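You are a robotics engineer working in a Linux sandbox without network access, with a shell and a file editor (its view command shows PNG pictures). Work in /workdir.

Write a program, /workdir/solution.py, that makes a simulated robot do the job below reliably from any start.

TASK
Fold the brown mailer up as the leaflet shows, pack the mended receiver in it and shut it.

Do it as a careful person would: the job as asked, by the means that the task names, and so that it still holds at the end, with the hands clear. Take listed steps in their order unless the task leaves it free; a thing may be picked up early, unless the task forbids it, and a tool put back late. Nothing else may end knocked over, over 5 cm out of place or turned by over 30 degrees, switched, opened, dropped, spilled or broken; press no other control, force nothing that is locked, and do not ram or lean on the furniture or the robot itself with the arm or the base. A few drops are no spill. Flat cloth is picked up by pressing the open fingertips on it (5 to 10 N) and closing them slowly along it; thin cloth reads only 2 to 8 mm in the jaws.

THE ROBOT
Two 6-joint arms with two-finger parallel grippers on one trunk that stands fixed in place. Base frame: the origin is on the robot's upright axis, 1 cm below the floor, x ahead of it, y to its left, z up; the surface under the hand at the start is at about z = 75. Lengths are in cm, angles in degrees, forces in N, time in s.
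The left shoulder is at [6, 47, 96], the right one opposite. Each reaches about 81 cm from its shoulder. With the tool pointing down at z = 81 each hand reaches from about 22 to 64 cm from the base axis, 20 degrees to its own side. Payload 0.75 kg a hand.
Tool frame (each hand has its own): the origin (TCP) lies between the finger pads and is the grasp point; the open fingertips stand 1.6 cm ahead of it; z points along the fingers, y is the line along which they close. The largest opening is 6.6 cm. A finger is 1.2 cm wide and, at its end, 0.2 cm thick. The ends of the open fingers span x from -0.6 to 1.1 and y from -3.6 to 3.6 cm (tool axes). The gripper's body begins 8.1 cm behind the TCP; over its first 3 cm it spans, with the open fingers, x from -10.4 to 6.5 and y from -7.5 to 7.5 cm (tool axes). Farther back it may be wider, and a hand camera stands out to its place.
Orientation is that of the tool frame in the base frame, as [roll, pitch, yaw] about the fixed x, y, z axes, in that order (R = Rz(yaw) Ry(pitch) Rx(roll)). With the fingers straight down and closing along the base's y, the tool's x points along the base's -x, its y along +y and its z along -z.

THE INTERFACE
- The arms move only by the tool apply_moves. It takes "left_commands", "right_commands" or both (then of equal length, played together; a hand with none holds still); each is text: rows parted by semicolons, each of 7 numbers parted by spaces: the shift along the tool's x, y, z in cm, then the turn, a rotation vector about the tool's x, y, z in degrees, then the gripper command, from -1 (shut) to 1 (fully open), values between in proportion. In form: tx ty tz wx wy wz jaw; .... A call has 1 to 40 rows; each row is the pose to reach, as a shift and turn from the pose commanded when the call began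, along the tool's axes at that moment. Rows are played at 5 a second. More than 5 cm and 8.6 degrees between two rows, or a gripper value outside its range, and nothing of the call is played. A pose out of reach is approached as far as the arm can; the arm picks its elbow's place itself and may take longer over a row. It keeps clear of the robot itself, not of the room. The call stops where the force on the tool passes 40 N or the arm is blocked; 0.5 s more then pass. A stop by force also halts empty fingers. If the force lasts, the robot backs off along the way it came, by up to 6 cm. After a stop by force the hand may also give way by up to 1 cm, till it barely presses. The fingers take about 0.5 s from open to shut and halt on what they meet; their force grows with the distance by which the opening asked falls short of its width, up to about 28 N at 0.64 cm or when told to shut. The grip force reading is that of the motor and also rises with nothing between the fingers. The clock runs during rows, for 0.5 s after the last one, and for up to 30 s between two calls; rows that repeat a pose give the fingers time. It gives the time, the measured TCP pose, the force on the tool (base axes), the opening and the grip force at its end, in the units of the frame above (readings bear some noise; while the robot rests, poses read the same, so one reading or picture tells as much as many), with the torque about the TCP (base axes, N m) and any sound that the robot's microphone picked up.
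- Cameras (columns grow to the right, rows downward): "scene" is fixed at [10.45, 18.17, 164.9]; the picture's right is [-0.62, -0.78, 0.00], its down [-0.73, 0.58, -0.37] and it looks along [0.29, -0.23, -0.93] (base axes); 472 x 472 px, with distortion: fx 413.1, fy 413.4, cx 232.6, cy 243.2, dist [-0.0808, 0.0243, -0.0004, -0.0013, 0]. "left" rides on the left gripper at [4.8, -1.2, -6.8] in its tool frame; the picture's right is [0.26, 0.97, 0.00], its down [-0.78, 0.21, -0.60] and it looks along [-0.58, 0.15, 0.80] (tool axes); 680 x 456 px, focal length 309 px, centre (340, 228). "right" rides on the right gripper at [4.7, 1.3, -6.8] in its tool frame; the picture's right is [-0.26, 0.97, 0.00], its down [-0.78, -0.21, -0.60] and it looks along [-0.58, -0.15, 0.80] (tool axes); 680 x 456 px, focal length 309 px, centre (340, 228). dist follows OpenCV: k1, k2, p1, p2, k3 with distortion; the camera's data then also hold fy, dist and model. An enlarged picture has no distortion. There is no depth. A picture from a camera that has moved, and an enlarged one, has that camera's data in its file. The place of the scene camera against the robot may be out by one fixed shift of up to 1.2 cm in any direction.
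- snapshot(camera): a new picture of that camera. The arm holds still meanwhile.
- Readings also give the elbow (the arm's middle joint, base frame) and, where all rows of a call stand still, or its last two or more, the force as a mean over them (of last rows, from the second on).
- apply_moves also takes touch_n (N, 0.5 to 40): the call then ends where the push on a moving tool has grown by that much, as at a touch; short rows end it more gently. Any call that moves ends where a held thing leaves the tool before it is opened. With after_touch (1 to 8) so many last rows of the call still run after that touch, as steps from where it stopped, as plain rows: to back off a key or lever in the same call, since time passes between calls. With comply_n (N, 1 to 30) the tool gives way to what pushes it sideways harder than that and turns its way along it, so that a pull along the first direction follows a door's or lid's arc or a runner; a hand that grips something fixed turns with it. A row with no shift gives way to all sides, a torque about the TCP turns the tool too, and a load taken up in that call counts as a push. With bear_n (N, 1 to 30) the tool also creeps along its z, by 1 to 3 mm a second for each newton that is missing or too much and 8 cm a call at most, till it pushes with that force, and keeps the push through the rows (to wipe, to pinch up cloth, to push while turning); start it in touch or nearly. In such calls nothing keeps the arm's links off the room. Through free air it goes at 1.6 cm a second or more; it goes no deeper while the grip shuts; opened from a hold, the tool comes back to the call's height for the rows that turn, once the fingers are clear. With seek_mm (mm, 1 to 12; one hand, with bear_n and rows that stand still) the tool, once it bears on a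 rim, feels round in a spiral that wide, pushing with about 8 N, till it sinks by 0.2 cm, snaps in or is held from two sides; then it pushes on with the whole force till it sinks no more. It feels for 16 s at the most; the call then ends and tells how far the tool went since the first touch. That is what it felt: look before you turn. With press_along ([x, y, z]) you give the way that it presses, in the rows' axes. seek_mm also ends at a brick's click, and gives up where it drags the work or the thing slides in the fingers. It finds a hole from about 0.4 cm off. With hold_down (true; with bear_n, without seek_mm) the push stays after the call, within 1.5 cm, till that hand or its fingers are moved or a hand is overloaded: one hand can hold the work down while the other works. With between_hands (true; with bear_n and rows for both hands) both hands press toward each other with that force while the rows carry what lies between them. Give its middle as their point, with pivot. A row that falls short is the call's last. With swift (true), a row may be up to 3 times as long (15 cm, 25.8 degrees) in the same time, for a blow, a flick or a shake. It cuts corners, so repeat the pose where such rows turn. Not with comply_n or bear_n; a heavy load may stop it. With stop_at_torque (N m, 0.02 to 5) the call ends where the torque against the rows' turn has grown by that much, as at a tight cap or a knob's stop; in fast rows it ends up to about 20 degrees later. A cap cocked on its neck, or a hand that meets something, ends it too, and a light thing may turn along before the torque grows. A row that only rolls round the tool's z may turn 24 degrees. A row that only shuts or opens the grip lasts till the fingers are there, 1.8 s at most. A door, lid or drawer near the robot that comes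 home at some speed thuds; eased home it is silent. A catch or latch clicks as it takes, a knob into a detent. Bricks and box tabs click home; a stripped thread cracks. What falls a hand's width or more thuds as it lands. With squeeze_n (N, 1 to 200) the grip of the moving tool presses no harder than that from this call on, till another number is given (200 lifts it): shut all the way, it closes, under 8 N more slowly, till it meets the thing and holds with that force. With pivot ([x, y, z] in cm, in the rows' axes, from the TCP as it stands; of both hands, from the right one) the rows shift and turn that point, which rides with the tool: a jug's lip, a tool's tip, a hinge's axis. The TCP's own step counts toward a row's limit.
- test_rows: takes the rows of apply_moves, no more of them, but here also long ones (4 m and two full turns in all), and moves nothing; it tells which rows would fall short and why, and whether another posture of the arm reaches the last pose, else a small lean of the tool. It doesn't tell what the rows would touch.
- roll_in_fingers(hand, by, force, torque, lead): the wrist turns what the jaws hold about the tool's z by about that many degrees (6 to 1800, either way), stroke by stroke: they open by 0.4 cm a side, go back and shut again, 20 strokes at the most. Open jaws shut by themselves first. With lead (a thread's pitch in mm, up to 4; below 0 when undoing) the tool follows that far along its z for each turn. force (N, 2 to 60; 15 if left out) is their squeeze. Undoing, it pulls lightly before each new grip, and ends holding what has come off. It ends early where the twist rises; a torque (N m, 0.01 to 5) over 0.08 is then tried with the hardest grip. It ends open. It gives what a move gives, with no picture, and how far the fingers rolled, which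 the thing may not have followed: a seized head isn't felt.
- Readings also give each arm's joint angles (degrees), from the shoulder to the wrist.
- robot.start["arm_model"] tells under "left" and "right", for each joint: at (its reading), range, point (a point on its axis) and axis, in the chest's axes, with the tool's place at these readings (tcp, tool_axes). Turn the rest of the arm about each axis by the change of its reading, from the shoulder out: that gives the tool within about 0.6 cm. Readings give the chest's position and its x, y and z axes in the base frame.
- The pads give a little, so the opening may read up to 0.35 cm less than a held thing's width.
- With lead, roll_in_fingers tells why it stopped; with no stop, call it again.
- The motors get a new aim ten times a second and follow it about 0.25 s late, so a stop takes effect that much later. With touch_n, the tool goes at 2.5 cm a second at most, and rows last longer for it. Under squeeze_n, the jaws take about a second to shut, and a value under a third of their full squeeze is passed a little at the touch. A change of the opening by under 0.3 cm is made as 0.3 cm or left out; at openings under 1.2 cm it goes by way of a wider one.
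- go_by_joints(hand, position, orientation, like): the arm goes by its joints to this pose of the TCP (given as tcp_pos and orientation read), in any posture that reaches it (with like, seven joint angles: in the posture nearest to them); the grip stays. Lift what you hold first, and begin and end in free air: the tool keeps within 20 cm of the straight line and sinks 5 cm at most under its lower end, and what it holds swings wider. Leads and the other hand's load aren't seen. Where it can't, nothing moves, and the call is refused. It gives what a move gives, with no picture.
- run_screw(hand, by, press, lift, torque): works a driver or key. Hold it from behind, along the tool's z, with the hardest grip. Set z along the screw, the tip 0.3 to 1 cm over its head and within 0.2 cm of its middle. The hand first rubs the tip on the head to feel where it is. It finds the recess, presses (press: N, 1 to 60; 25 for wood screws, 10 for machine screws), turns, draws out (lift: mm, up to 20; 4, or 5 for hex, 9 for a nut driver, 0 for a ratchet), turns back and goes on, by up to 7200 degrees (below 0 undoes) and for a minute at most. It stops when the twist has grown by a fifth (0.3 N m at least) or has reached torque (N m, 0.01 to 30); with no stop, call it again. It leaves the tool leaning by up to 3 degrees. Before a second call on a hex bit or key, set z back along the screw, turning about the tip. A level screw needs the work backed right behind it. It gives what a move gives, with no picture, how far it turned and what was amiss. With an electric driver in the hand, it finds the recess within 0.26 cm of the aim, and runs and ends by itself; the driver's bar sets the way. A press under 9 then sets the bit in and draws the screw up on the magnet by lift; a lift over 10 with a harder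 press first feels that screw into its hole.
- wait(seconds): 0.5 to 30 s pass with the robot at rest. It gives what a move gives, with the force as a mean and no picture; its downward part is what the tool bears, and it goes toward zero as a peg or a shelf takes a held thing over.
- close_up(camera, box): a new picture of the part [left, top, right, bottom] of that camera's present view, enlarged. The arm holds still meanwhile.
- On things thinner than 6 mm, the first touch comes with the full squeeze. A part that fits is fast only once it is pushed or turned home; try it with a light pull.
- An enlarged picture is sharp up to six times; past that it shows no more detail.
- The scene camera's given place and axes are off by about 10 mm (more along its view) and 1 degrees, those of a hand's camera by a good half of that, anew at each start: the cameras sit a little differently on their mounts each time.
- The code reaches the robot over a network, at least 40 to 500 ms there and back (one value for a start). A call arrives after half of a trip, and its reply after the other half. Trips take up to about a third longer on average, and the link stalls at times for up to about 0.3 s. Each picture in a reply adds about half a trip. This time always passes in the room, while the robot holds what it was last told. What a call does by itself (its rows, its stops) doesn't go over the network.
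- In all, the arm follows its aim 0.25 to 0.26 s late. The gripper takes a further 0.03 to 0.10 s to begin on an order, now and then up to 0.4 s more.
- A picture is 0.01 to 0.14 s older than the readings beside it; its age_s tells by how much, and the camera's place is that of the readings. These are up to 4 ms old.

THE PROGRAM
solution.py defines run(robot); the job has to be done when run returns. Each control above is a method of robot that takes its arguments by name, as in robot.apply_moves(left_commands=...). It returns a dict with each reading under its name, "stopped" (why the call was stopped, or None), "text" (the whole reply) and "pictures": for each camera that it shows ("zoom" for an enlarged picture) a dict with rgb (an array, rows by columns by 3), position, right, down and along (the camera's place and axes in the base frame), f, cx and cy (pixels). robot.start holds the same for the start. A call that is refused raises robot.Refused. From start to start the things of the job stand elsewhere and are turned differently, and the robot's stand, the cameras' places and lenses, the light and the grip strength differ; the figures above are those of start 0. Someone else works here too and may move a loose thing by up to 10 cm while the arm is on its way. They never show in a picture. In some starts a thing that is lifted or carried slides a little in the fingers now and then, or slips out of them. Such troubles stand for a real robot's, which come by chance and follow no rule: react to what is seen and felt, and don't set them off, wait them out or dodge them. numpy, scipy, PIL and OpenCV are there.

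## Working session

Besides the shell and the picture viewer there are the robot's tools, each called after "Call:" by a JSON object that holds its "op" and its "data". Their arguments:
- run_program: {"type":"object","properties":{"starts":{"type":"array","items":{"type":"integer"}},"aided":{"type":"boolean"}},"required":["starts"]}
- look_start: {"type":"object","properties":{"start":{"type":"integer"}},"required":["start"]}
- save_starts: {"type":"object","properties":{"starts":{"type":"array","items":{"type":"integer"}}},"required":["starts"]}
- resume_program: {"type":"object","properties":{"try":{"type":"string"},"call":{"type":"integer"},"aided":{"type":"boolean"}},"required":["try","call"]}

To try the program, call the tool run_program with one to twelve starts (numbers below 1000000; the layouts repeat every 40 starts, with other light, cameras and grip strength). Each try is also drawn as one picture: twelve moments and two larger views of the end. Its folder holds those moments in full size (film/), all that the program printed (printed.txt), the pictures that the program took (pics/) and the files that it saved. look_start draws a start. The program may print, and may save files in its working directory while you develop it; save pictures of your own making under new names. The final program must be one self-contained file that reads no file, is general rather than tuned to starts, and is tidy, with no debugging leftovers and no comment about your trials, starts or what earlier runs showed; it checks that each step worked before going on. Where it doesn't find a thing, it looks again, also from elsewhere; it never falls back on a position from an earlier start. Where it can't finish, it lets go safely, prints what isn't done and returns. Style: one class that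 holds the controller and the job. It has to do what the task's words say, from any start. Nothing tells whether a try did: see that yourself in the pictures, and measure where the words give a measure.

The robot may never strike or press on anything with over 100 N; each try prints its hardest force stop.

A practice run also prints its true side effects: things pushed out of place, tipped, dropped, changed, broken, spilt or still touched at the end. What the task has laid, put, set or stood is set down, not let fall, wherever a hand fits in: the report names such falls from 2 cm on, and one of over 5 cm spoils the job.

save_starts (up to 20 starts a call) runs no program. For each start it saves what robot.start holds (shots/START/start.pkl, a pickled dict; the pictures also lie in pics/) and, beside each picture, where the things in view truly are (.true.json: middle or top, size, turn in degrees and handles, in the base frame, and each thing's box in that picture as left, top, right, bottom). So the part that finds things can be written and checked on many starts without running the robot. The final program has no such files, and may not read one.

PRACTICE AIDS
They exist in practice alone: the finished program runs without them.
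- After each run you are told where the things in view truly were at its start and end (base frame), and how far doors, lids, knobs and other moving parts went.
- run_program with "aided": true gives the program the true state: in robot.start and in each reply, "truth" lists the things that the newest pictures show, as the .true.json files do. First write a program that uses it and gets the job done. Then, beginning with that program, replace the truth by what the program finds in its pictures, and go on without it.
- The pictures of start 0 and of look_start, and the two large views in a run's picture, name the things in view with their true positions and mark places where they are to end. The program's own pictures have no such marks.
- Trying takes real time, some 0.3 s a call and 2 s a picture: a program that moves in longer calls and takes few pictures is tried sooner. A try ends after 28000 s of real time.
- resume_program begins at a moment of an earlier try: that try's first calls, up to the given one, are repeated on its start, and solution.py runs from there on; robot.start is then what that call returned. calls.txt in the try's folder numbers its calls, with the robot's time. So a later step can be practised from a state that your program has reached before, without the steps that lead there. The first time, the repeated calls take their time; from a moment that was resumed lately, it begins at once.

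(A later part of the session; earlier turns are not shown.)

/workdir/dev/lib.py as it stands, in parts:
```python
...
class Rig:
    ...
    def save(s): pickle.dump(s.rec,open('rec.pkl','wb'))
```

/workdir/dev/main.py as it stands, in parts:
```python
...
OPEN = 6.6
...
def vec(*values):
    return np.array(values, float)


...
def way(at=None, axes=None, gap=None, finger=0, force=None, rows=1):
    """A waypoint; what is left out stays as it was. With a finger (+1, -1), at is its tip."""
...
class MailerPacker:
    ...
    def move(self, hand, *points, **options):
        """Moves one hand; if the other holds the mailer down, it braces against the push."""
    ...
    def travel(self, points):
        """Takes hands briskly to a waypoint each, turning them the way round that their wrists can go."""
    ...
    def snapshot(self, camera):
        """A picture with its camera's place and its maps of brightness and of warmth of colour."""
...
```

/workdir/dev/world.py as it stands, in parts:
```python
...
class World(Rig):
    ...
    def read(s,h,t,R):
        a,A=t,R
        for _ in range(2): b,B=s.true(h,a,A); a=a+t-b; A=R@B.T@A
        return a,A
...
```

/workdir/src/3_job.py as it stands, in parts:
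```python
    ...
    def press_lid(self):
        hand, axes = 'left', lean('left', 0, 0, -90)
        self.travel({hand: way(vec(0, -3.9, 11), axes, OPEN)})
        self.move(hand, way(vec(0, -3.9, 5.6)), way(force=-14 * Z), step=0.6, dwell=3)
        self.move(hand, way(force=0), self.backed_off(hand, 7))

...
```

```bash
cd /workdir && sed -n 296,462p solution.py; ls runs/125_start164/pics | tail -n 24
```

```text
        change = turn(Z, self.yaw - yaw)
        self.origin, self.yaw = vec(x, y, self.origin[2]), yaw
        for hand, (_, axes, gap, force) in self.aim.items():
            self.aim[hand] = (self.to_mailer(places[hand]), change @ axes, gap, change @ force)

    # ---------------------------------------------------------------- moving

    def call(self, control, **arguments):
        reply = getattr(self.robot, control)(**arguments)
        if 'left_tcp_pos' in reply:
            self.reading = reply
        if reply.get('stopped'):
            self.adrift = dict.fromkeys(HANDS, True)
        self.clicked |= bool(re.search(r'heard:.*click', reply['text']))
        return reply

    def set_commands(self, poses):
        """Rows count from the commanded poses, which any stop changes: this makes them known again."""
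        self.adrift.update(dict.fromkeys(poses, True))
        for hand in 3 * list(poses):
            tcp, axes = poses[hand]
            angles = Rotation.from_matrix(axes).as_euler('xyz', degrees=True)
            with contextlib.suppress(self.robot.Refused):
                if self.adrift[hand]:
                    reply = self.call('go_by_joints', hand=hand, position=tcp.tolist(), orientation=angles.tolist())
                    self.adrift[hand] = bool(reply['stopped'])
        self.command.update(poses)

    def take_over(self):
        """Goes on from wherever the hands are."""
        self.set_commands({hand: self.read_pose(hand) for hand in HANDS})
        for hand in HANDS:
            self.aim[hand] = (*self.fingertips(hand), min(self.gap(hand), OPEN), np.zeros(3))
            self.lag[hand] = np.zeros(6)
            self.loaded_joints[hand] = self.inverse(hand, *self.read_pose(hand))

    def play(self, rows, **options):
        """Plays each hand's rows of (TCP, axes, gap) in the base frame; tells a row that fell short."""
        count, done = len(next(iter(rows.values()))), 0
        self.fresh_views = {}
        while done < count:
            commands = {}
            for hand, poses in rows.items():
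                start, frame = self.command[hand]
                numbers = [(*(tcp - start) @ frame,
                            *Rotation.from_matrix(frame.T @ axes).as_rotvec(degrees=True),
                            np.clip(2 * gap / OPEN - 1, -1, 1))
                           for tcp, axes, gap in poses[done:done + 40]]
                commands[f'{hand}_commands'] = ';'.join(
                    ' '.join(f'{number:.4f}' for number in row) for row in numbers)
            reply = self.call('apply_moves', **commands, **options)
            stopped = reply['stopped'] or ''
            # Card that snaps between the fingers is reported like a loss of the held thing.
            card_snapped = 'left the tool' in stopped and not self.carrying
            if stopped and not card_snapped:
                self.take_over()
                raise RuntimeError(stopped)
            cut = re.search(r'row (\d+)', stopped) or re.search(r'out of reach.*?row (\d+)', reply['text'])
            done = min(count, done + (int(cut[1]) if cut else 40))
            self.command.update({hand: poses[done - 1][:2] for hand, poses in rows.items()})
            if card_snapped:
                self.set_commands(self.command)
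            elif cut:
                self.adrift.update(dict.fromkeys(rows, True))
                return done
        return None

    def interpolate(self, ways, step, swing):
        """Cuts the hands' waypoints into rows of (place, axes, gap, force), easing in at the end."""
        rows = {hand: [] for hand in ways}
        starts = {hand: self.aim[hand] for hand in ways}
        legs = max(map(len, ways.values()))
        for leg in range(legs):
            ends, turns, count, longest = {}, {}, 1, 0
            for hand, points in ways.items():
                point, start = points[min(leg, len(points) - 1)], starts[hand]
                end = ends[hand] = [old if new is None else new for old, new in zip(start, point['pose'])]
                turns[hand] = Rotation.from_matrix(start[1].T @ end[1]).as_rotvec()
                longest = max(longest, np.linalg.norm(end[0] - start[0]))
                count = max(count, point['rows'], longest / step, abs(end[2] - start[2]) / 1.65,
                            np.degrees(np.linalg.norm(turns[hand])) / swing,
                            np.linalg.norm(end[3] - start[3]) / 3)
            count = int(np.ceil(count - 1e-6))
            easing = count - vec(0.45, 0.2, 0.07) if leg == legs - 1 and longest > 0.9 * count else []
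            for share in np.r_[1:count, easing, count] / count:
                for hand in ways:
                    at, _, gap, force = (old + (new - old) * share
                                         for old, new in zip(starts[hand], ends[hand]))
                    axes = starts[hand][1] @ cv2.Rodrigues(turns[hand] * share)[0]
                    rows[hand].append((at, axes, gap, force))
            starts = ends
        return rows

    def compensate(self, hand, at, axes, gap, force, reversal):
        """The command that makes the soft arm reach a pose and push there with the force."""
        joints = self.joints_for(hand, at, axes)
        jacobian, weight = self.statics(hand, joints)
        wrench = np.r_[self.rotation() @ force, self.rotation() @ np.cross(axes @ TIP, force)] / 100
        loaded = joints + GIVE * (jacobian.T @ wrench)
        change = np.clip((loaded - self.loaded_joints[hand]) / 0.05, -reversal, reversal)
        self.lag[hand] = np.clip(self.lag[hand] + change, -1, 1)
        self.loaded_joints[hand] = loaded
        lag = self.lag[hand] * (LAG + LAG_PER_TORQUE * abs(weight))
        return (*self.forward(hand, loaded - SAG * weight + lag)[:2], gap)

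    def move_both(self, ways, step=1.5, swing=5.5, dwell=1, resting=None, **options):
        """Takes the hands through their waypoints, by at most step cm and swing degrees a row."""
        rows = self.interpolate(ways, step, swing)
        reversal = 0.7 if step >= 2 or swing > 6 else 2
        commands = {hand: [self.compensate(hand, *row, reversal * (hand != resting))
                           for row in poses + poses[-1:] * dwell] for hand, poses in rows.items()}
        short = self.play(commands, **options)
        self.aim.update({hand: poses[:short][-1] for hand, poses in rows.items()})
        if short:
            raise RuntimeError('a pose was out of reach')

    def move(self, hand, *points, **options):
        """Moves one hand; if the other holds the mailer down, it braces against the push."""
        other = OTHER[hand]
        bearing = self.aim[other][3][2]
        ways = {hand: points}
        if bearing < -5:
            pushes = [point['pose'][3] for point in points]
            ways[other] = [way() if push is None else way(force=vec(*np.clip(-0.8 * push[:2], -7, 7), bearing))
                           for push in pushes]
        self.move_both(ways, resting=other, **options)

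    def travel(self, points):
        """Takes hands briskly to a waypoint each, turning them the way round that their wrists can go."""
        ways = {}
        for hand, point in points.items():
            (start, before, *_), (at, axes, gap, _) = self.aim[hand], point['pose']
            pan, *_, roll = self.joints_for(hand, at, axes) - self.joints_for(hand, start, before)
            spin = SIDE[hand] * (pan - roll) * (max(before[2, 2], axes[2, 2]) < -0.9)
            halfway = Rotation.from_matrix([turn(Z, spin / 2) @ before, turn(Z, -spin / 2) @ axes]).mean()
            inward = self.to_mailer(SHOULDERS[hand]) - (start + at) / 2 + halfway.apply(TIP + WRIST * Z)
            pull = max(0, np.linalg.norm(inward) - 58) * unit(inward * (1, 1, 0))
            ways[hand] = [way((start + at) / 2 + pull, halfway.as_matrix(), gap), point]
        self.move_both(ways, step=2.8, swing=7.3, dwell=3)
        self.set_commands({hand: self.command[hand] for hand in points
                           if self.adrift[hand] or np.linalg.norm(self.fingertips(hand)[0] - self.aim[hand][0]) > 0.6})

    def backed_off(self, hand, distance):
        at, axes = self.aim[hand][:2]
        return way(at - distance * axes[:, 2])

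    def viewpoint(self, hand, x, y, height, *angles):
        """A waypoint for the open hand over a place in the base frame, or as near as it has room."""
        axes = turn(Z, SQUARE) @ lean(hand, *angles)
        for place in np.linspace((x, y), (34, -22 * SIDE[hand]), 25):
            at = vec(*place, self.origin[2] + height)
            if self.room_for(hand, at, axes, OPEN) > 1:
                break
        return way(self.to_mailer(at), self.rotation().T @ axes, OPEN, force=0)

    def go_to_viewpoints(self, points):
        if any(np.linalg.norm(point['pose'][0] - self.aim[hand][0]) > 1.5 or abs(
                point['pose'][1] - self.aim[hand][1]).max() > 0.1 for hand, point in points.items()):
            self.travel(points)

    def stand_by(self, *hands):
        """Takes free hands to where their cameras overlook the mailer from the sides."""
        x, y, _ = self.origin
        self.go_to_viewpoints({hand: self.viewpoint(hand, max(x - 1, 33), y - 19 * SIDE[hand], 18, -5)
                               for hand in hands})

    # ---------------------------------------------------------------- cameras
422_left.json
422_left.png
423_right.json
423_right.png
439_left.json
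439_left.png
440_right.json
440_right.png
453_left.json
453_left.png
454_right.json
454_right.png
466_left.json
466_left.png
467_right.json
467_right.png
483_left.json
483_left.png
484_right.json
484_right.png
489_left.json
489_left.png
490_right.json
490_right.png
```

```bash
cd /workdir && python3 -c "
from PIL import Image
d='runs/125_start164/pics/'
names=['483_left','484_right','489_left','490_right']
ims=[Image.open(d+n+'.png').convert('RGB') for n in names]
W,H=ims[0].size
o=Image.new('RGB',(2*W,2*H))
for i,m in enumerate(ims): o.paste(m,((i%2)*W,(i//2)*H))
o.save('/tmp/end164.png')
"
```

```text
(no output)
```

View /tmp/end164.png

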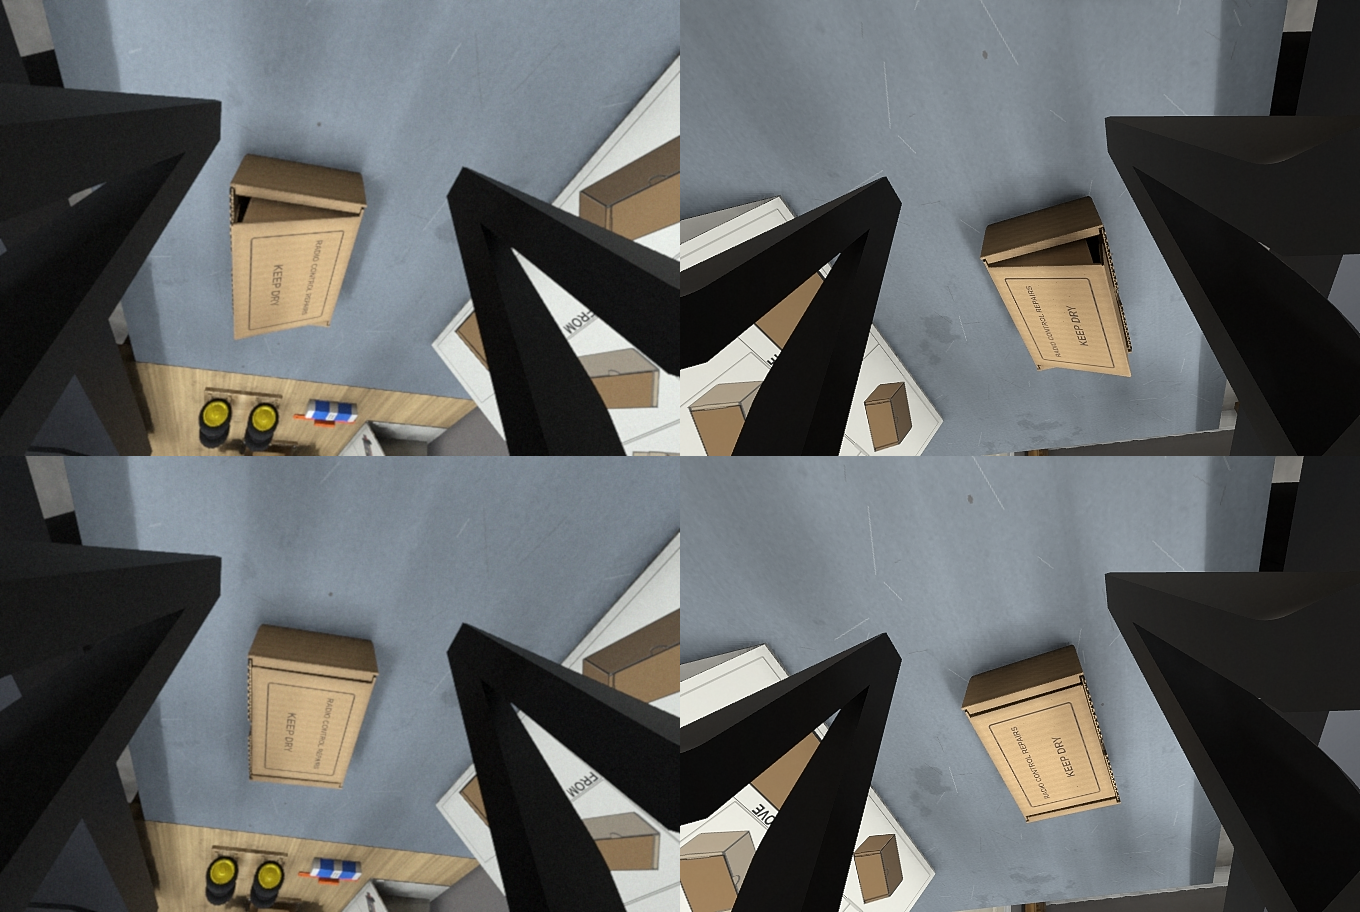

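```bash
cd /workdir && cp solution.py dev/final_36of36.py && cat > solution.py <<'EOF'
def run(robot):
    print(robot.start['text'][:1500])
    for camera in ('left', 'right'):
        reply = robot.snapshot(camera=camera)
    for thing in reply.get('truth', []):
        if any(k in str(thing) for k in ('mailer lid', 'front wall', 'tuck')):
            print(thing)
    for depth in (0.4, 0.4):
        reply = robot.apply_moves(left_commands=';'.join([f'0 0 {depth} 0 0 0 1'] * 5))
        print(reply['left_tcp_pos'], reply['left_contact_force'], reply['stopped'])
        reply = robot.snapshot(camera='right')
        for thing in reply.get('truth', []):
            if 'mailer lid' in str(thing):
                print(thing)
EOF
```

```text
(no output)
```

Call:
{"op": "resume_program", "data": {"try": "125_start164", "call": 429, "aided": true}}

```text
start 164: the program ran to its end; ended at 1316 s after 6 calls; force stops 0; side effects: post box front is still touched; post box lid is still touched; picture: runs/126_start164/film.png
truly, at the start (base frame, cm): brown mailer middle [29.5, 3.2, 73.9], turned -70.0 degrees; mended receiver middle [50.2, -10.5, 75.0], turned 65.0 degrees; brown mailer inside top [29.9, 3.4, 74.1], turned -70.0 degrees; brown mailer right inner wall middle [35.2, -12.7, 73.9], turned to -0.0 degrees (shut 90.0, open 0.0); brown mailer right wall top middle [34.2, -9.9, 73.9], turned to -0.0 degrees (shut 90.0, open 0.0); brown mailer left back ear middle [33.3, 15.4, 73.9], turned to 0.0 degrees (shut 90.0, open 0.0); brown mailer back wall middle [36.9, 5.9, 73.9], turned to -0.0 degrees (shut 90.0, open 0.0); brown mailer left outer wall middle [25.8, 13.6, 73.9], turned to -0.0 degrees (shut 90.0, open 0.0); brown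 mailer right outer wall middle [33.2, -7.1, 73.9], turned to -0.0 degrees (shut 90.0, open 0.0); brown mailer left lid wing middle [41.0, 17.1, 73.9], turned to 0.0 degrees (shut 90.0, open 0.0); racing wheel middle [39.0, -37.3, 77.4], turned -1.0 degrees; brown mailer lid middle [44.1, 8.5, 73.9], turned to -0.0 degrees (shut 90.0, open 0.0); brown mailer left wall top middle [24.8, 16.4, 73.9], turned to -0.0 degrees (shut 90.0, open 0.0); racing wheel middle [30.6, -37.3, 77.4], turned -1.0 degrees; brown mailer right front ear middle [25.8, -9.0, 73.9], turned to -0.0 degrees (shut 90.0, open 0.0); brown mailer right back ear middle [40.2, -3.8, 73.9], turned to 0.0 degrees (shut 90.0, open 0.0)
truly, at the end (base frame, cm): brown mailer middle [37.6, 4.9, 73.9], turned -85.0 degrees; brown mailer tuck flap middle [32.8, 4.5, 76.8], turned to 89.2 degrees (shut 90.0, open 0.0); brown mailer front wall middle [32.5, 4.5, 76.5], turned to 89.7 degrees (shut 90.0, open 0.0); brown mailer lid middle [37.7, 4.9, 79.2], turned to 90.3 degrees (shut 90.0, open 0.0); brown mailer left front ear middle [34.0, 12.7, 76.5], turned to 89.4 degrees (shut 90.0, open 0.0); brown mailer left wall top middle [36.9, 12.9, 79.2], turned to 91.8 degrees (shut 90.0, open 0.0); brown mailer right lid wing middle [38.3, -2.3, 77.2], turned to 88.7 degrees (shut 90.0, open 0.0); brown mailer right front ear middle [35.4, -3.3, 76.5], turned to 89.4 degrees (shut 90.0, open 0.0); brown mailer right wall top middle [38.3, -3.1, 79.2], turned to 94.8 degrees (shut 90.0, open 0.0); brown mailer left inner wall middle [37.0, 12.5, 76.6], turned to 87.4 degrees (shut 90.0, open 0.0); brown mailer right inner wall middle [38.3, -2.7, 76.6], turned to 84.4 degrees (shut 90.0, open 0.0); brown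 mailer left outer wall middle [36.9, 13.2, 76.6], turned to 89.5 degrees (shut 90.0, open 0.0); brown mailer back wall middle [42.7, 5.4, 76.6], turned to 90.5 degrees (shut 90.0, open 0.0); brown mailer right outer wall middle [38.3, -3.4, 76.6], turned to 89.5 degrees (shut 90.0, open 0.0); racing wheel middle [39.0, -37.3, 77.4], turned -1.0 degrees; car battery middle [51.6, -36.7, 74.9], turned -91.0 degrees
truly, parts that move: brown mailer right inner wall turns from 90 (shut) to 0 (open) degrees: -0 at the start, -0 to 110 on the way, 84.4 at the end; brown mailer right wall top turns from 90 (shut) to 0 (open) degrees: -0 at the start, -0.5 to 98.1 on the way, 94.8 at the end; brown mailer left back ear turns from 90 (shut) to 0 (open) degrees: 0 at the start, -30.7 to 153 on the way, 89.4 at the end; brown mailer back wall turns from 90 (shut) to 0 (open) degrees: -0 at the start, -0 to 148.9 on the way, 90.5 at the end; brown mailer left outer wall turns from 90 (shut) to 0 (open) degrees: -0 at the start, -0 to 90.4 on the way, 89.5 at the end; brown mailer right outer wall turns from 90 (shut) to 0 (open) degrees: -0 at the start, -0 to 90.5 on the way, 89.5 at the end; brown mailer left lid wing turns from 90 (shut) to 0 (open) degrees: 0 at the start, -8.8 to 141.4 on the way, 88.7 at the end; brown mailer lid turns from 90 (shut) to 0 (open) degrees: -0 at the start, -6.1 to 90.3 on the way, 90.3 at the end
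clock: 1309.8
left_tcp_pos: [32.76, 4.33, 81.21]
left_orientation: [-178.3, 4.5, -174.4]
left_contact_force: [-0.4, 0.9, 22.6]
left_mean force: [1.43, -2.48, 23.01]
left_torque: [-0.89, -0.13, -0.19]
left_finger_gap: 6.55
left_grip_force: 0.1
left_joint angles: [59.2, 37.9, 0.0, 81.9, -3.9, 56.8, 66.7]
left_elbow: [17.81, 27.08, 116.01]
right_tcp_pos: [37.14, -14.29, 93.19]
right_orientation: [-178.7, -5.5, -93.6]
right_contact_force: [-4.1, -4.4, -2.6]
right_mean force: [-3.19, -3.79, -2.71]
right_torque: [0.16, -0.11, -0.06]
right_finger_gap: 6.57
right_grip_force: 0.0
right_joint angles: [48.4, 23.6, 0.0, 82.0, -4.6, 78.1, -37.0]
right_elbow: [17.6, -33.91, 121.09]
left joints allow a turn about the tool's z of: [240.0, -100.0]
chest position: [-0.01, 0.02, 96.01]
chest axes: [[1.0, 0.0, 0.0003], [0.0, 1.0, 0.0], [-0.0003, 0.0, 1.0]]
{'name': 'brown mailer tuck flap', 'centre': [32.8, 4.5, 76.8], 'handles': [[32.8, 4.5, 75.3]], 'moves': 'turns', 'axis': [0.09, -1.0, 0.0], 'pivot': [32.8, 4.5, 79.1], 'now': 89.2, 'shut_open': [90.0, 0.0]}
{'name': 'brown mailer front wall', 'centre': [32.5, 4.5, 76.5], 'moves': 'turns', 'axis': [-0.09, 1.0, 0.0], 'pivot': [32.5, 4.5, 73.9], 'now': 89.7, 'shut_open': [90.0, 0.0]}
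{'name': 'brown mailer lid', 'centre': [37.7, 4.9, 79.2], 'moves': 'turns', 'axis': [0.09, -1.0, 0.0], 'pivot': [42.7, 5.4, 79.2], 'now': 90.3, 'shut_open': [90.0, 0.0]}
[32.74, 4.33, 81.21] [-2.6, 4.2, 24.2] None
{'name': 'brown mailer lid', 'centre': [37.7, 4.9, 79.2], 'moves': 'turns', 'axis': [0.09, -1.0, 0.0], 'pivot': [42.7, 5.4, 79.2], 'now': 90.3, 'shut_open': [90.0, 0.0]}
[32.75, 4.29, 81.2] [-5.1, 7.3, 29.1] None
{'name': 'brown mailer lid', 'centre': [37.7, 4.9, 79.2], 'moves': 'turns', 'axis': [0.09, -1.0, 0.0], 'pivot': [42.7, 5.4, 79.2], 'now': 90.3, 'shut_open': [90.0, 0.0]}
```

```bash
cd /workdir && grep -n -- "-3.9" src/3_job.py && python3 - <<'EOF'
p='src/3_job.py'
s=open(p).read()
old='''        self.travel({hand: way(vec(0, -3.9, 11), axes, OPEN)})
        self.move(hand, way(vec(0, -3.9, 5.6)), way(force=-14 * Z), step=0.6, dwell=3)
'''
new='''        self.travel({hand: way(vec(0, -3, 11), axes, OPEN)})
        self.move(hand, way(vec(0, -3, 5.6)), way(force=-14 * Z), step=0.6, dwell=3)
'''
assert s.count(old)==1
open(p,'w').write(s.replace(old,new))
EOF
./build && diff dev/final_36of36.py solution.py; python3 -m py_compile solution.py && md5sum solution.py
```

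```text
614:        self.travel({hand: way(vec(0, -3.9, 11), axes, OPEN)})
615:        self.move(hand, way(vec(0, -3.9, 5.6)), way(force=-14 * Z), step=0.6, dwell=3)
1524,1525c1524,1525
<         self.travel({hand: way(vec(0, -3.9, 11), axes, OPEN)})
<         self.move(hand, way(vec(0, -3.9, 5.6)), way(force=-14 * Z), step=0.6, dwell=3)
---
>         self.travel({hand: way(vec(0, -3, 11), axes, OPEN)})
>         self.move(hand, way(vec(0, -3, 5.6)), way(force=-14 * Z), step=0.6, dwell=3)
cd00bcce8cab57fbf91b4202a989b649  solution.py
```

Call:
{"op": "run_program", "data": {"starts": [168,169,170,171,204,213,218,222,227,231,236,239]}}

```text
start 168: the program ran to its end; ended at 998 s after 351 calls; force stops 0; side effects: none; picture: runs/127_start168/film.png
truly, at the start (base frame, cm): brown mailer middle [38.7, 21.7, 73.3], turned -102.0 degrees; mended receiver middle [48.6, -2.5, 74.3], turned -32.0 degrees; brown mailer inside top [39.1, 21.6, 73.4], turned -102.0 degrees; brown mailer right inner wall middle [35.1, 5.2, 73.3], turned to -0.0 degrees (shut 90.0, open 0.0); brown mailer right wall top middle [35.7, 8.0, 73.3], turned to -0.0 degrees (shut 90.0, open 0.0); brown mailer right front ear middle [29.0, 13.3, 73.3], turned to -0.0 degrees (shut 90.0, open 0.0); brown mailer right outer wall middle [36.4, 10.9, 73.3], turned to -0.0 degrees (shut 90.0, open 0.0); brown mailer right back ear middle [44.0, 10.1, 73.3], turned to 0.0 degrees (shut 90.0, open 0.0); brown mailer left front ear middle [33.4, 33.3, 73.3], turned to -0.0 degrees (shut 90.0, open 0.0); brown mailer left outer wall middle [41.0, 32.5, 73.3], turned to -0.0 degrees (shut 90.0, open 0.0); brown mailer front wall middle [31.1, 23.3, 73.3], turned to 0.0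 degrees (shut 90.0, open 0.0); brown mailer left wall top middle [41.6, 35.4, 73.3], turned to -0.0 degrees (shut 90.0, open 0.0); brown mailer left inner wall middle [42.2, 38.2, 73.3], turned to -0.0 degrees (shut 90.0, open 0.0); brown mailer right lid wing middle [51.9, 9.5, 73.3], turned to 0.0 degrees (shut 90.0, open 0.0); brown mailer left back ear middle [48.3, 30.1, 73.3], turned to 0.0 degrees (shut 90.0, open 0.0); brown mailer back wall middle [46.3, 20.1, 73.3], turned to -0.0 degrees (shut 90.0, open 0.0)
truly, at the end (base frame, cm): brown mailer middle [37.3, 5.2, 73.3], turned -90.0 degrees; brown mailer inside top [37.7, 5.2, 73.4], turned -90.0 degrees; brown mailer right wall top middle [37.3, -2.8, 78.6], turned to 89.5 degrees (shut 90.0, open 0.0); brown mailer left wall top middle [37.4, 13.2, 78.6], turned to 88.8 degrees (shut 90.0, open 0.0); brown mailer right outer wall middle [37.3, -3.2, 76.0], turned to 89.5 degrees (shut 90.0, open 0.0); brown mailer left outer wall middle [37.4, 13.6, 76.0], turned to 89.5 degrees (shut 90.0, open 0.0); brown mailer right lid wing middle [37.4, -2.0, 76.4], turned to 90.0 degrees (shut 90.0, open 0.0); brown mailer left lid wing middle [37.4, 12.4, 76.4], turned to 88.8 degrees (shut 90.0, open 0.0); brown mailer right inner wall middle [37.3, -2.4, 76.0], turned to 89.7 degrees (shut 90.0, open 0.0); brown mailer left inner wall middle [37.4, 12.8, 76.0], turned to 90.4 degrees (shut 90.0, open 0.0); racing wheel middle [39.3, -29.7, 76.7], turned 4.0 degrees; brown mailer lid middle [37.4, 5.2, 78.3], turned to 91.5 degrees (shut 90.0, open 0.0); racing wheel middle [47.6, -29.2, 76.7], turned 4.0 degrees; brown mailer front wall middle [32.2, 5.2, 75.9], turned to 89.3 degrees (shut 90.0, open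 0.0); brown mailer tuck flap middle [32.5, 5.2, 75.8], turned to 88.0 degrees (shut 90.0, open 0.0); brown mailer back wall middle [42.4, 5.2, 75.9], turned to 91.2 degrees (shut 90.0, open 0.0)
truly, parts that move: brown mailer right inner wall turns from 90 (shut) to 0 (open) degrees: -0 at the start, -0 to 104.4 on the way, 89.7 at the end; brown mailer right wall top turns from 90 (shut) to 0 (open) degrees: -0 at the start, -0.5 to 98.2 on the way, 89.5 at the end; brown mailer right front ear turns from 90 (shut) to 0 (open) degrees: -0 at the start, -34.1 to 152.7 on the way, 89.4 at the end; brown mailer right outer wall turns from 90 (shut) to 0 (open) degrees: -0 at the start, -0 to 90.5 on the way, 89.5 at the end; brown mailer right back ear turns from 90 (shut) to 0 (open) degrees: 0 at the start, -31.1 to 155.9 on the way, 89.4 at the end; brown mailer left front ear turns from 90 (shut) to 0 (open) degrees: -0 at the start, -34.1 to 145.4 on the way, 89.4 at the end; brown mailer left outer wall turns from 90 (shut) to 0 (open) degrees: -0 at the start, -0 to 90 on the way, 89.5 at the end; brown mailer front wall turns from 90 (shut) to 0 (open) degrees: 0 at the start, 0 to 148.2 on the way, 89.3 at the end
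The receiver is packed and the mailer is shut.

start 169: the program ran to its end; ended at 995 s after 366 calls; force stops 0; side effects: none; picture: runs/127_start169/film.png
truly, at the start (base frame, cm): brown mailer middle [29.9, 19.7, 73.3], turned -97.0 degrees; mended receiver middle [33.9, -11.2, 74.4], turned 122.0 degrees; brown mailer inside top [30.3, 19.6, 73.5], turned -97.0 degrees; brown mailer right inner wall middle [27.9, 2.9, 73.3], turned to -0.0 degrees (shut 90.0, open 0.0); brown mailer right wall top middle [28.2, 5.8, 73.3], turned to -0.0 degrees (shut 90.0, open 0.0); brown mailer right outer wall middle [28.6, 8.7, 73.3], turned to -0.0 degrees (shut 90.0, open 0.0); brown mailer right back ear middle [36.3, 8.6, 73.3], turned to 0.0 degrees (shut 90.0, open 0.0); brown mailer right front ear middle [21.1, 10.4, 73.3], turned to -0.0 degrees (shut 90.0, open 0.0); brown mailer left outer wall middle [31.2, 30.6, 73.3], turned to -0.0 degrees (shut 90.0, open 0.0); brown mailer left wall top middle [31.6, 33.5, 73.3], turned to -0.0 degrees (shut 90.0, open 0.0); brown mailer right lid wing middle [44.2, 8.7, 73.3], turned to 0.0 degrees (shut 90.0, open 0.0); brown mailer left inner wall middle [32.0, 36.4, 73.3], turned to -0.0 degrees (shut 90.0, open 0.0); brown mailer left back ear middle [38.8, 28.9, 73.3], turned to 0.0 degrees (shut 90.0, open 0.0); brown mailer left front ear middle [23.5, 30.7, 73.3], turned to -0.0 degrees (shut 90.0, open 0.0); brown mailer back wall middle [37.7, 18.7, 73.3], turned to -0.0 degrees (shut 90.0, open 0.0); brown mailer front wall middle [22.2, 20.6, 73.3], turned to 0.0 degrees (shut 90.0, open 0.0)
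truly, at the end (base frame, cm): brown mailer right wall top middle [38.1, -2.4, 78.7], turned to 85.4 degrees (shut 90.0, open 0.0); brown mailer left wall top middle [37.7, 13.7, 78.7], turned to 86.5 degrees (shut 90.0, open 0.0); brown mailer right outer wall middle [38.1, -2.7, 76.0], turned to 89.5 degrees (shut 90.0, open 0.0); brown mailer left outer wall middle [37.7, 14.0, 76.0], turned to 89.5 degrees (shut 90.0, open 0.0); brown mailer right lid wing middle [38.1, -1.6, 76.5], turned to 88.8 degrees (shut 90.0, open 0.0); brown mailer right inner wall middle [38.1, -2.0, 76.1], turned to 93.8 degrees (shut 90.0, open 0.0); brown mailer left lid wing middle [37.8, 12.9, 76.5], turned to 88.8 degrees (shut 90.0, open 0.0); brown mailer left inner wall middle [37.7, 13.3, 76.1], turned to 92.7 degrees (shut 90.0, open 0.0); racing wheel middle [37.5, -30.0, 76.8], turned -1.0 degrees; brown mailer lid middle [38.0, 5.6, 78.4], turned to 91.5 degrees (shut 90.0, open 0.0); racing wheel middle [29.1, -29.9, 76.8], turned -1.0 degrees; brown mailer front wall middle [32.7, 5.5, 75.9], turned to 89.3 degrees (shut 90.0, open 0.0); brown mailer tuck flap middle [33.0, 5.5, 75.9], turned to 88.0 degrees (shut 90.0, open 0.0); brown mailer back wall middle [43.0, 5.8, 76.0], turned to 91.2 degrees (shut 90.0, open 0.0); car battery middle [50.1, -29.3, 74.3], turned -91.0 degrees; wheel board middle [33.1, -33.3, 73.8], turned -91.0 degrees
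truly, parts that move: brown mailer right inner wall turns from 90 (shut) to 0 (open) degrees: -0 at the start, -0 to 109.5 on the way, 93.8 at the end; brown mailer right wall top turns from 90 (shut) to 0 (open) degrees: -0 at the start, -0.4 to 98.2 on the way, 85.4 at the end; brown mailer right outer wall turns from 90 (shut) to 0 (open) degrees: -0 at the start, -0.1 to 90.3 on the way, 89.5 at the end; brown mailer right back ear turns from 90 (shut) to 0 (open) degrees: 0 at the start, -31.4 to 153.3 on the way, 89.4 at the end; brown mailer right front ear turns from 90 (shut) to 0 (open) degrees: -0 at the start, -27.9 to 151.5 on the way, 89.4 at the end; brown mailer left outer wall turns from 90 (shut) to 0 (open) degrees: -0 at the start, -0 to 90.4 on the way, 89.5 at the end; brown mailer left wall top turns from 90 (shut) to 0 (open) degrees: -0 at the start, -0 to 98.4 on the way, 86.5 at the end; brown mailer right lid wing turns from 90 (shut) to 0 (open) degrees: 0 at the start, 0 to 148 on the way, 88.8 at the end
The receiver is packed and the mailer is shut.

start 170: the program ran to its end; ended at 1005 s after 354 calls; force stops 0; side effects: none; picture: runs/127_start170/film.png
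truly, at the start (base frame, cm): brown mailer middle [37.2, 10.1, 74.9], turned -122.0 degrees; mended receiver middle [34.7, -16.6, 76.0], turned -38.0 degrees; brown mailer inside top [37.5, 9.9, 75.1], turned -122.0 degrees; brown mailer right lid wing middle [45.4, -5.9, 74.9], turned to 0.0 degrees (shut 90.0, open 0.0); brown mailer right back ear middle [38.2, -2.6, 74.9], turned to 0.0 degrees (shut 90.0, open 0.0); racing wheel middle [33.7, -32.3, 78.4], turned -7.0 degrees; brown mailer right inner wall middle [28.1, -4.2, 74.9], turned to -0.0 degrees (shut 90.0, open 0.0); racing wheel middle [42.0, -33.3, 78.4], turned -7.0 degrees; brown mailer right wall top middle [29.7, -1.7, 74.9], turned to -0.0 degrees (shut 90.0, open 0.0); brown mailer right outer wall middle [31.3, 0.8, 74.9], turned to -0.0 degrees (shut 90.0, open 0.0); brown mailer lid middle [50.2, 1.8, 74.9], turned to -0.0 degrees (shut 90.0, open 0.0); brown mailer back wall middle [43.8, 5.9, 74.9], turned to -0.0 degrees (shut 90.0, open 0.0); wheel board middle [37.4, -36.2, 75.4], turned -97.0 degrees; brown mailer tuck flap middle [56.4, -2.1, 74.9], turned to -0.0 degrees (shut 90.0, open 0.0); racing wheel middle [32.9, -39.1, 78.4], turned 173.0 degrees; racing wheel middle [41.2, -40.0, 78.4], turned 173.0 degrees
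truly, at the end (base frame, cm): brown mailer left wall top middle [37.7, 11.5, 80.2], turned to 91.2 degrees (shut 90.0, open 0.0); brown mailer right wall top middle [37.9, -4.5, 80.2], turned to 90.0 degrees (shut 90.0, open 0.0); brown mailer left outer wall middle [37.7, 11.9, 77.6], turned to 89.5 degrees (shut 90.0, open 0.0); brown mailer right outer wall middle [37.9, -4.8, 77.6], turned to 89.5 degrees (shut 90.0, open 0.0); brown mailer left lid wing middle [37.8, 10.8, 78.1], turned to 88.8 degrees (shut 90.0, open 0.0); brown mailer right lid wing middle [37.9, -3.7, 78.1], turned to 88.8 degrees (shut 90.0, open 0.0); brown mailer left inner wall middle [37.7, 11.2, 77.6], turned to 88.0 degrees (shut 90.0, open 0.0); brown mailer right inner wall middle [37.9, -4.1, 77.6], turned to 89.3 degrees (shut 90.0, open 0.0); brown mailer lid middle [37.8, 3.5, 80.0], turned to 91.5 degrees (shut 90.0, open 0.0); racing wheel middle [33.7, -32.3, 78.4], turned -7.0 degrees; racing wheel middle [42.0, -33.3, 78.4], turned -7.0 degrees; brown mailer front wall middle [32.6, 3.5, 77.5], turned to 89.3 degrees (shut 90.0, open 0.0); brown mailer tuck flap middle [32.9, 3.5, 77.4], turned to 88.0 degrees (shut 90.0, open 0.0); brown mailer back wall middle [42.9, 3.6, 77.6], turned to 91.2 degrees (shut 90.0, open 0.0); wheel board middle [37.4, -36.2, 75.4], turned -97.0 degrees; racing wheel middle [32.9, -39.1, 78.4], turned 173.0 degrees
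truly, parts that move: brown mailer right lid wing turns from 90 (shut) to 0 (open) degrees: 0 at the start, 0 to 149.6 on the way, 88.8 at the end; brown mailer right back ear turns from 90 (shut) to 0 (open) degrees: 0 at the start, -29.2 to 150.4 on the way, 89.4 at the end; brown mailer right inner wall turns from 90 (shut) to 0 (open) degrees: -0 at the start, -0 to 109.4 on the way, 89.3 at the end; brown mailer right wall top turns from 90 (shut) to 0 (open) degrees: -0 at the start, -0.5 to 98.3 on the way, 90 at the end; brown mailer right outer wall turns from 90 (shut) to 0 (open) degrees: -0 at the start, -0 to 90.4 on the way, 89.5 at the end; brown mailer lid turns from 90 (shut) to 0 (open) degrees: -0 at the start, -0.2 to 91.5 on the way, 91.5 at the end; brown mailer back wall turns from 90 (shut) to 0 (open) degrees: -0 at the start, -0 to 141.7 on the way, 91.2 at the end; brown mailer tuck flap turns from 90 (shut) to 0 (open) degrees: -0 at the start, -0 to 127.5 on the way, 88 at the end
The receiver is packed and the mailer is shut.

start 171: the program ran to its end; ended at 1070 s after 352 calls; force stops 0; side effects: none; picture: runs/127_start171/film.png
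truly, at the start (base frame, cm): brown mailer middle [37.6, 13.6, 75.0], turned -102.0 degrees; mended receiver middle [31.7, -14.0, 76.0], turned 98.0 degrees; brown mailer inside top [38.0, 13.6, 75.1], turned -102.0 degrees; brown mailer left wall top middle [40.5, 27.3, 75.0], turned to -0.0 degrees (shut 90.0, open 0.0); brown mailer left outer wall middle [39.9, 24.4, 75.0], turned to -0.0 degrees (shut 90.0, open 0.0); brown mailer left inner wall middle [41.0, 30.2, 75.0], turned to -0.0 degrees (shut 90.0, open 0.0); brown mailer left front ear middle [32.2, 25.2, 75.0], turned to -0.0 degrees (shut 90.0, open 0.0); brown mailer left back ear middle [47.2, 22.1, 75.0], turned to 0.0 degrees (shut 90.0, open 0.0); brown mailer right inner wall middle [34.2, -2.9, 75.0], turned to -0.0 degrees (shut 90.0, open 0.0); brown mailer right wall top middle [34.8, -0.1, 75.0], turned to -0.0 degrees (shut 90.0, open 0.0); brown mailer right outer wall middle [35.4, 2.9, 75.0], turned to -0.0 degrees (shut 90.0, open 0.0); brown mailer front wall middle [30.0, 15.2, 75.0], turned to 0.0 degrees (shut 90.0, open 0.0); brown mailer back wall middle [45.3, 12.1, 75.0], turned to -0.0 degrees (shut 90.0, open 0.0); brown mailer right back ear middle [43.1, 2.1, 75.0], turned to 0.0 degrees (shut 90.0, open 0.0); brown mailer left lid wing middle [54.7, 19.4, 75.0], turned to 0.0 degrees (shut 90.0, open 0.0); brown mailer right front ear middle [28.1, 5.2, 75.0], turned to -0.0 degrees (shut 90.0, open 0.0)
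truly, at the end (base frame, cm): brown mailer right wall top middle [37.0, -3.9, 80.3], turned to 86.0 degrees (shut 90.0, open 0.0); brown mailer left wall top middle [36.6, 12.1, 80.4], turned to 80.8 degrees (shut 90.0, open 0.0); brown mailer right outer wall middle [37.0, -4.3, 77.7], turned to 89.5 degrees (shut 90.0, open 0.0); brown mailer left outer wall middle [36.6, 12.4, 77.7], turned to 89.5 degrees (shut 90.0, open 0.0); brown mailer right lid wing middle [37.1, -3.2, 78.1], turned to 88.8 degrees (shut 90.0, open 0.0); brown mailer right inner wall middle [37.0, -3.6, 77.8], turned to 93.2 degrees (shut 90.0, open 0.0); brown mailer left lid wing middle [36.7, 11.3, 78.1], turned to 88.8 degrees (shut 90.0, open 0.0); brown mailer left inner wall middle [36.6, 11.7, 77.8], turned to 98.4 degrees (shut 90.0, open 0.0); brown mailer lid middle [36.9, 4.1, 80.1], turned to 91.5 degrees (shut 90.0, open 0.0); brown mailer front wall middle [31.6, 4.0, 77.6], turned to 89.3 degrees (shut 90.0, open 0.0); brown mailer tuck flap middle [31.9, 4.0, 77.5], turned to 88.0 degrees (shut 90.0, open 0.0); brown mailer back wall middle [41.9, 4.2, 77.7], turned to 91.2 degrees (shut 90.0, open 0.0); racing wheel middle [37.7, -35.3, 78.4], turned -5.0 degrees; racing wheel middle [29.3, -34.5, 78.4], turned -5.0 degrees; wheel board middle [33.1, -38.3, 75.4], turned -95.0 degrees; car battery middle [50.3, -35.6, 75.9], turned -95.0 degrees
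truly, parts that move: brown mailer left wall top turns from 90 (shut) to 0 (open) degrees: -0 at the start, -0 to 98.4 on the way, 80.8 at the end; brown mailer left outer wall turns from 90 (shut) to 0 (open) degrees: -0 at the start, -0 to 90 on the way, 89.5 at the end; brown mailer left inner wall turns from 90 (shut) to 0 (open) degrees: -0 at the start, -0 to 109.2 on the way, 98.4 at the end; brown mailer left front ear turns from 90 (shut) to 0 (open) degrees: -0 at the start, -36.5 to 150.9 on the way, 89.4 at the end; brown mailer left back ear turns from 90 (shut) to 0 (open) degrees: 0 at the start, -28 to 148.9 on the way, 89.5 at the end; brown mailer right inner wall turns from 90 (shut) to 0 (open) degrees: -0 at the start, -0 to 109.7 on the way, 93.2 at the end; brown mailer right wall top turns from 90 (shut) to 0 (open) degrees: -0 at the start, -0.6 to 98.2 on the way, 86 at the end; brown mailer right outer wall turns from 90 (shut) to 0 (open) degrees: -0 at the start, -0 to 90.5 on the way, 89.5 at the end
The receiver is packed and the mailer is shut.

start 204: the program ran to its end; ended at 1006 s after 369 calls; force stops 0; side effects: none; picture: runs/127_start204/film.png
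truly, at the start (base frame, cm): brown mailer middle [29.5, 3.2, 73.2], turned -70.0 degrees; mended receiver middle [50.2, -10.5, 74.3], turned 65.0 degrees; brown mailer inside top [29.9, 3.4, 73.4], turned -70.0 degrees; brown mailer left lid wing middle [41.0, 17.1, 73.2], turned to 0.0 degrees (shut 90.0, open 0.0); brown mailer left back ear middle [33.3, 15.4, 73.2], turned to 0.0 degrees (shut 90.0, open 0.0); brown mailer lid middle [44.1, 8.5, 73.2], turned to -0.0 degrees (shut 90.0, open 0.0); brown mailer back wall middle [36.9, 5.9, 73.2], turned to -0.0 degrees (shut 90.0, open 0.0); brown mailer left outer wall middle [25.8, 13.6, 73.2], turned to -0.0 degrees (shut 90.0, open 0.0); brown mailer left wall top middle [24.8, 16.4, 73.2], turned to -0.0 degrees (shut 90.0, open 0.0); brown mailer left inner wall middle [23.8, 19.1, 73.2], turned to -0.0 degrees (shut 90.0, open 0.0); brown mailer tuck flap middle [50.9, 10.9, 73.2], turned to -0.0 degrees (shut 90.0, open 0.0); brown mailer left front ear middle [18.8, 10.3, 73.2], turned to -0.0 degrees (shut 90.0, open 0.0); brown mailer right lid wing middle [47.2, -0.1, 73.2], turned to 0.0 degrees (shut 90.0, open 0.0); brown mailer right back ear middle [40.2, -3.8, 73.2], turned to 0.0 degrees (shut 90.0, open 0.0); brown mailer front wall middle [22.2, 0.6, 73.2], turned to 0.0 degrees (shut 90.0, open 0.0); brown mailer right inner wall middle [35.2, -12.7, 73.2], turned to -0.0 degrees (shut 90.0, open 0.0)
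truly, at the end (base frame, cm): brown mailer right wall top middle [37.7, -5.5, 78.5], turned to 94.9 degrees (shut 90.0, open 0.0); brown mailer left wall top middle [37.5, 10.5, 78.5], turned to 85.6 degrees (shut 90.0, open 0.0); brown mailer right outer wall middle [37.7, -5.9, 75.9], turned to 89.5 degrees (shut 90.0, open 0.0); brown mailer left outer wall middle [37.5, 10.8, 75.9], turned to 89.5 degrees (shut 90.0, open 0.0); brown mailer right lid wing middle [37.8, -4.8, 76.4], turned to 88.8 degrees (shut 90.0, open 0.0); brown mailer left lid wing middle [37.6, 9.7, 76.4], turned to 88.8 degrees (shut 90.0, open 0.0); brown mailer right inner wall middle [37.7, -5.2, 75.9], turned to 84.3 degrees (shut 90.0, open 0.0); brown mailer left inner wall middle [37.5, 10.1, 76.0], turned to 93.6 degrees (shut 90.0, open 0.0); brown mailer lid middle [37.7, 2.5, 78.3], turned to 91.5 degrees (shut 90.0, open 0.0); brown mailer front wall middle [32.4, 2.4, 75.8], turned to 89.3 degrees (shut 90.0, open 0.0); brown mailer tuck flap middle [32.7, 2.4, 75.7], turned to 88.0 degrees (shut 90.0, open 0.0); brown mailer back wall middle [42.7, 2.5, 75.9], turned to 91.2 degrees (shut 90.0, open 0.0); racing wheel middle [39.0, -37.3, 76.7], turned -1.0 degrees; racing wheel middle [30.6, -37.3, 76.7], turned -1.0 degrees; wheel board middle [34.6, -40.7, 73.7], turned -91.0 degrees; car battery middle [51.6, -36.7, 74.2], turned -91.0 degrees
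truly, parts that move: brown mailer left lid wing turns from 90 (shut) to 0 (open) degrees: 0 at the start, -15.6 to 147.8 on the way, 88.8 at the end; brown mailer left back ear turns from 90 (shut) to 0 (open) degrees: 0 at the start, -28.5 to 151.5 on the way, 89.4 at the end; brown mailer lid turns from 90 (shut) to 0 (open) degrees: -0 at the start, -0 to 91.5 on the way, 91.5 at the end; brown mailer back wall turns from 90 (shut) to 0 (open) degrees: -0 at the start, -0 to 116.5 on the way, 91.2 at the end; brown mailer left outer wall turns from 90 (shut) to 0 (open) degrees: -0 at the start, -0 to 90.4 on the way, 89.5 at the end; brown mailer left wall top turns from 90 (shut) to 0 (open) degrees: -0 at the start, -0 to 98.3 on the way, 85.6 at the end; brown mailer left inner wall turns from 90 (shut) to 0 (open) degrees: -0 at the start, -0 to 112.1 on the way, 93.6 at the end; brown mailer tuck flap turns from 90 (shut) to 0 (open) degrees: -0 at the start, -0 to 122 on the way, 88 at the end
The receiver is packed and the mailer is shut.

start 213: the program ran to its end; ended at 945 s after 344 calls; force stops 0; side effects: none; picture: runs/127_start213/film.png
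truly, at the start (base frame, cm): brown mailer middle [38.2, 5.8, 74.7], turned -82.0 degrees; mended receiver middle [49.0, -18.2, 75.8], turned -140.0 degrees; brown mailer inside top [38.6, 5.9, 74.9], turned -82.0 degrees; brown mailer left outer wall middle [36.6, 16.7, 74.7], turned to -0.0 degrees (shut 90.0, open 0.0); brown mailer left wall top middle [36.2, 19.6, 74.7], turned to -0.0 degrees (shut 90.0, open 0.0); brown mailer left inner wall middle [35.8, 22.5, 74.7], turned to -0.0 degrees (shut 90.0, open 0.0); brown mailer left back ear middle [44.3, 17.0, 74.7], turned to 0.0 degrees (shut 90.0, open 0.0); brown mailer left front ear middle [29.1, 14.8, 74.7], turned to -0.0 degrees (shut 90.0, open 0.0); brown mailer back wall middle [45.9, 6.9, 74.7], turned to -0.0 degrees (shut 90.0, open 0.0); brown mailer left lid wing middle [52.2, 17.0, 74.7], turned to 0.0 degrees (shut 90.0, open 0.0); brown mailer front wall middle [30.5, 4.7, 74.7], turned to 0.0 degrees (shut 90.0, open 0.0); brown mailer lid middle [53.5, 8.0, 74.7], turned to -0.0 degrees (shut 90.0, open 0.0); brown mailer right outer wall middle [39.8, -5.1, 74.7], turned to -0.0 degrees (shut 90.0, open 0.0); brown mailer right back ear middle [47.2, -3.2, 74.7], turned to 0.0 degrees (shut 90.0, open 0.0); brown mailer right front ear middle [32.1, -5.4, 74.7], turned to -0.0 degrees (shut 90.0, open 0.0); brown mailer tuck flap middle [60.7, 9.1, 74.7], turned to -0.0 degrees (shut 90.0, open 0.0)
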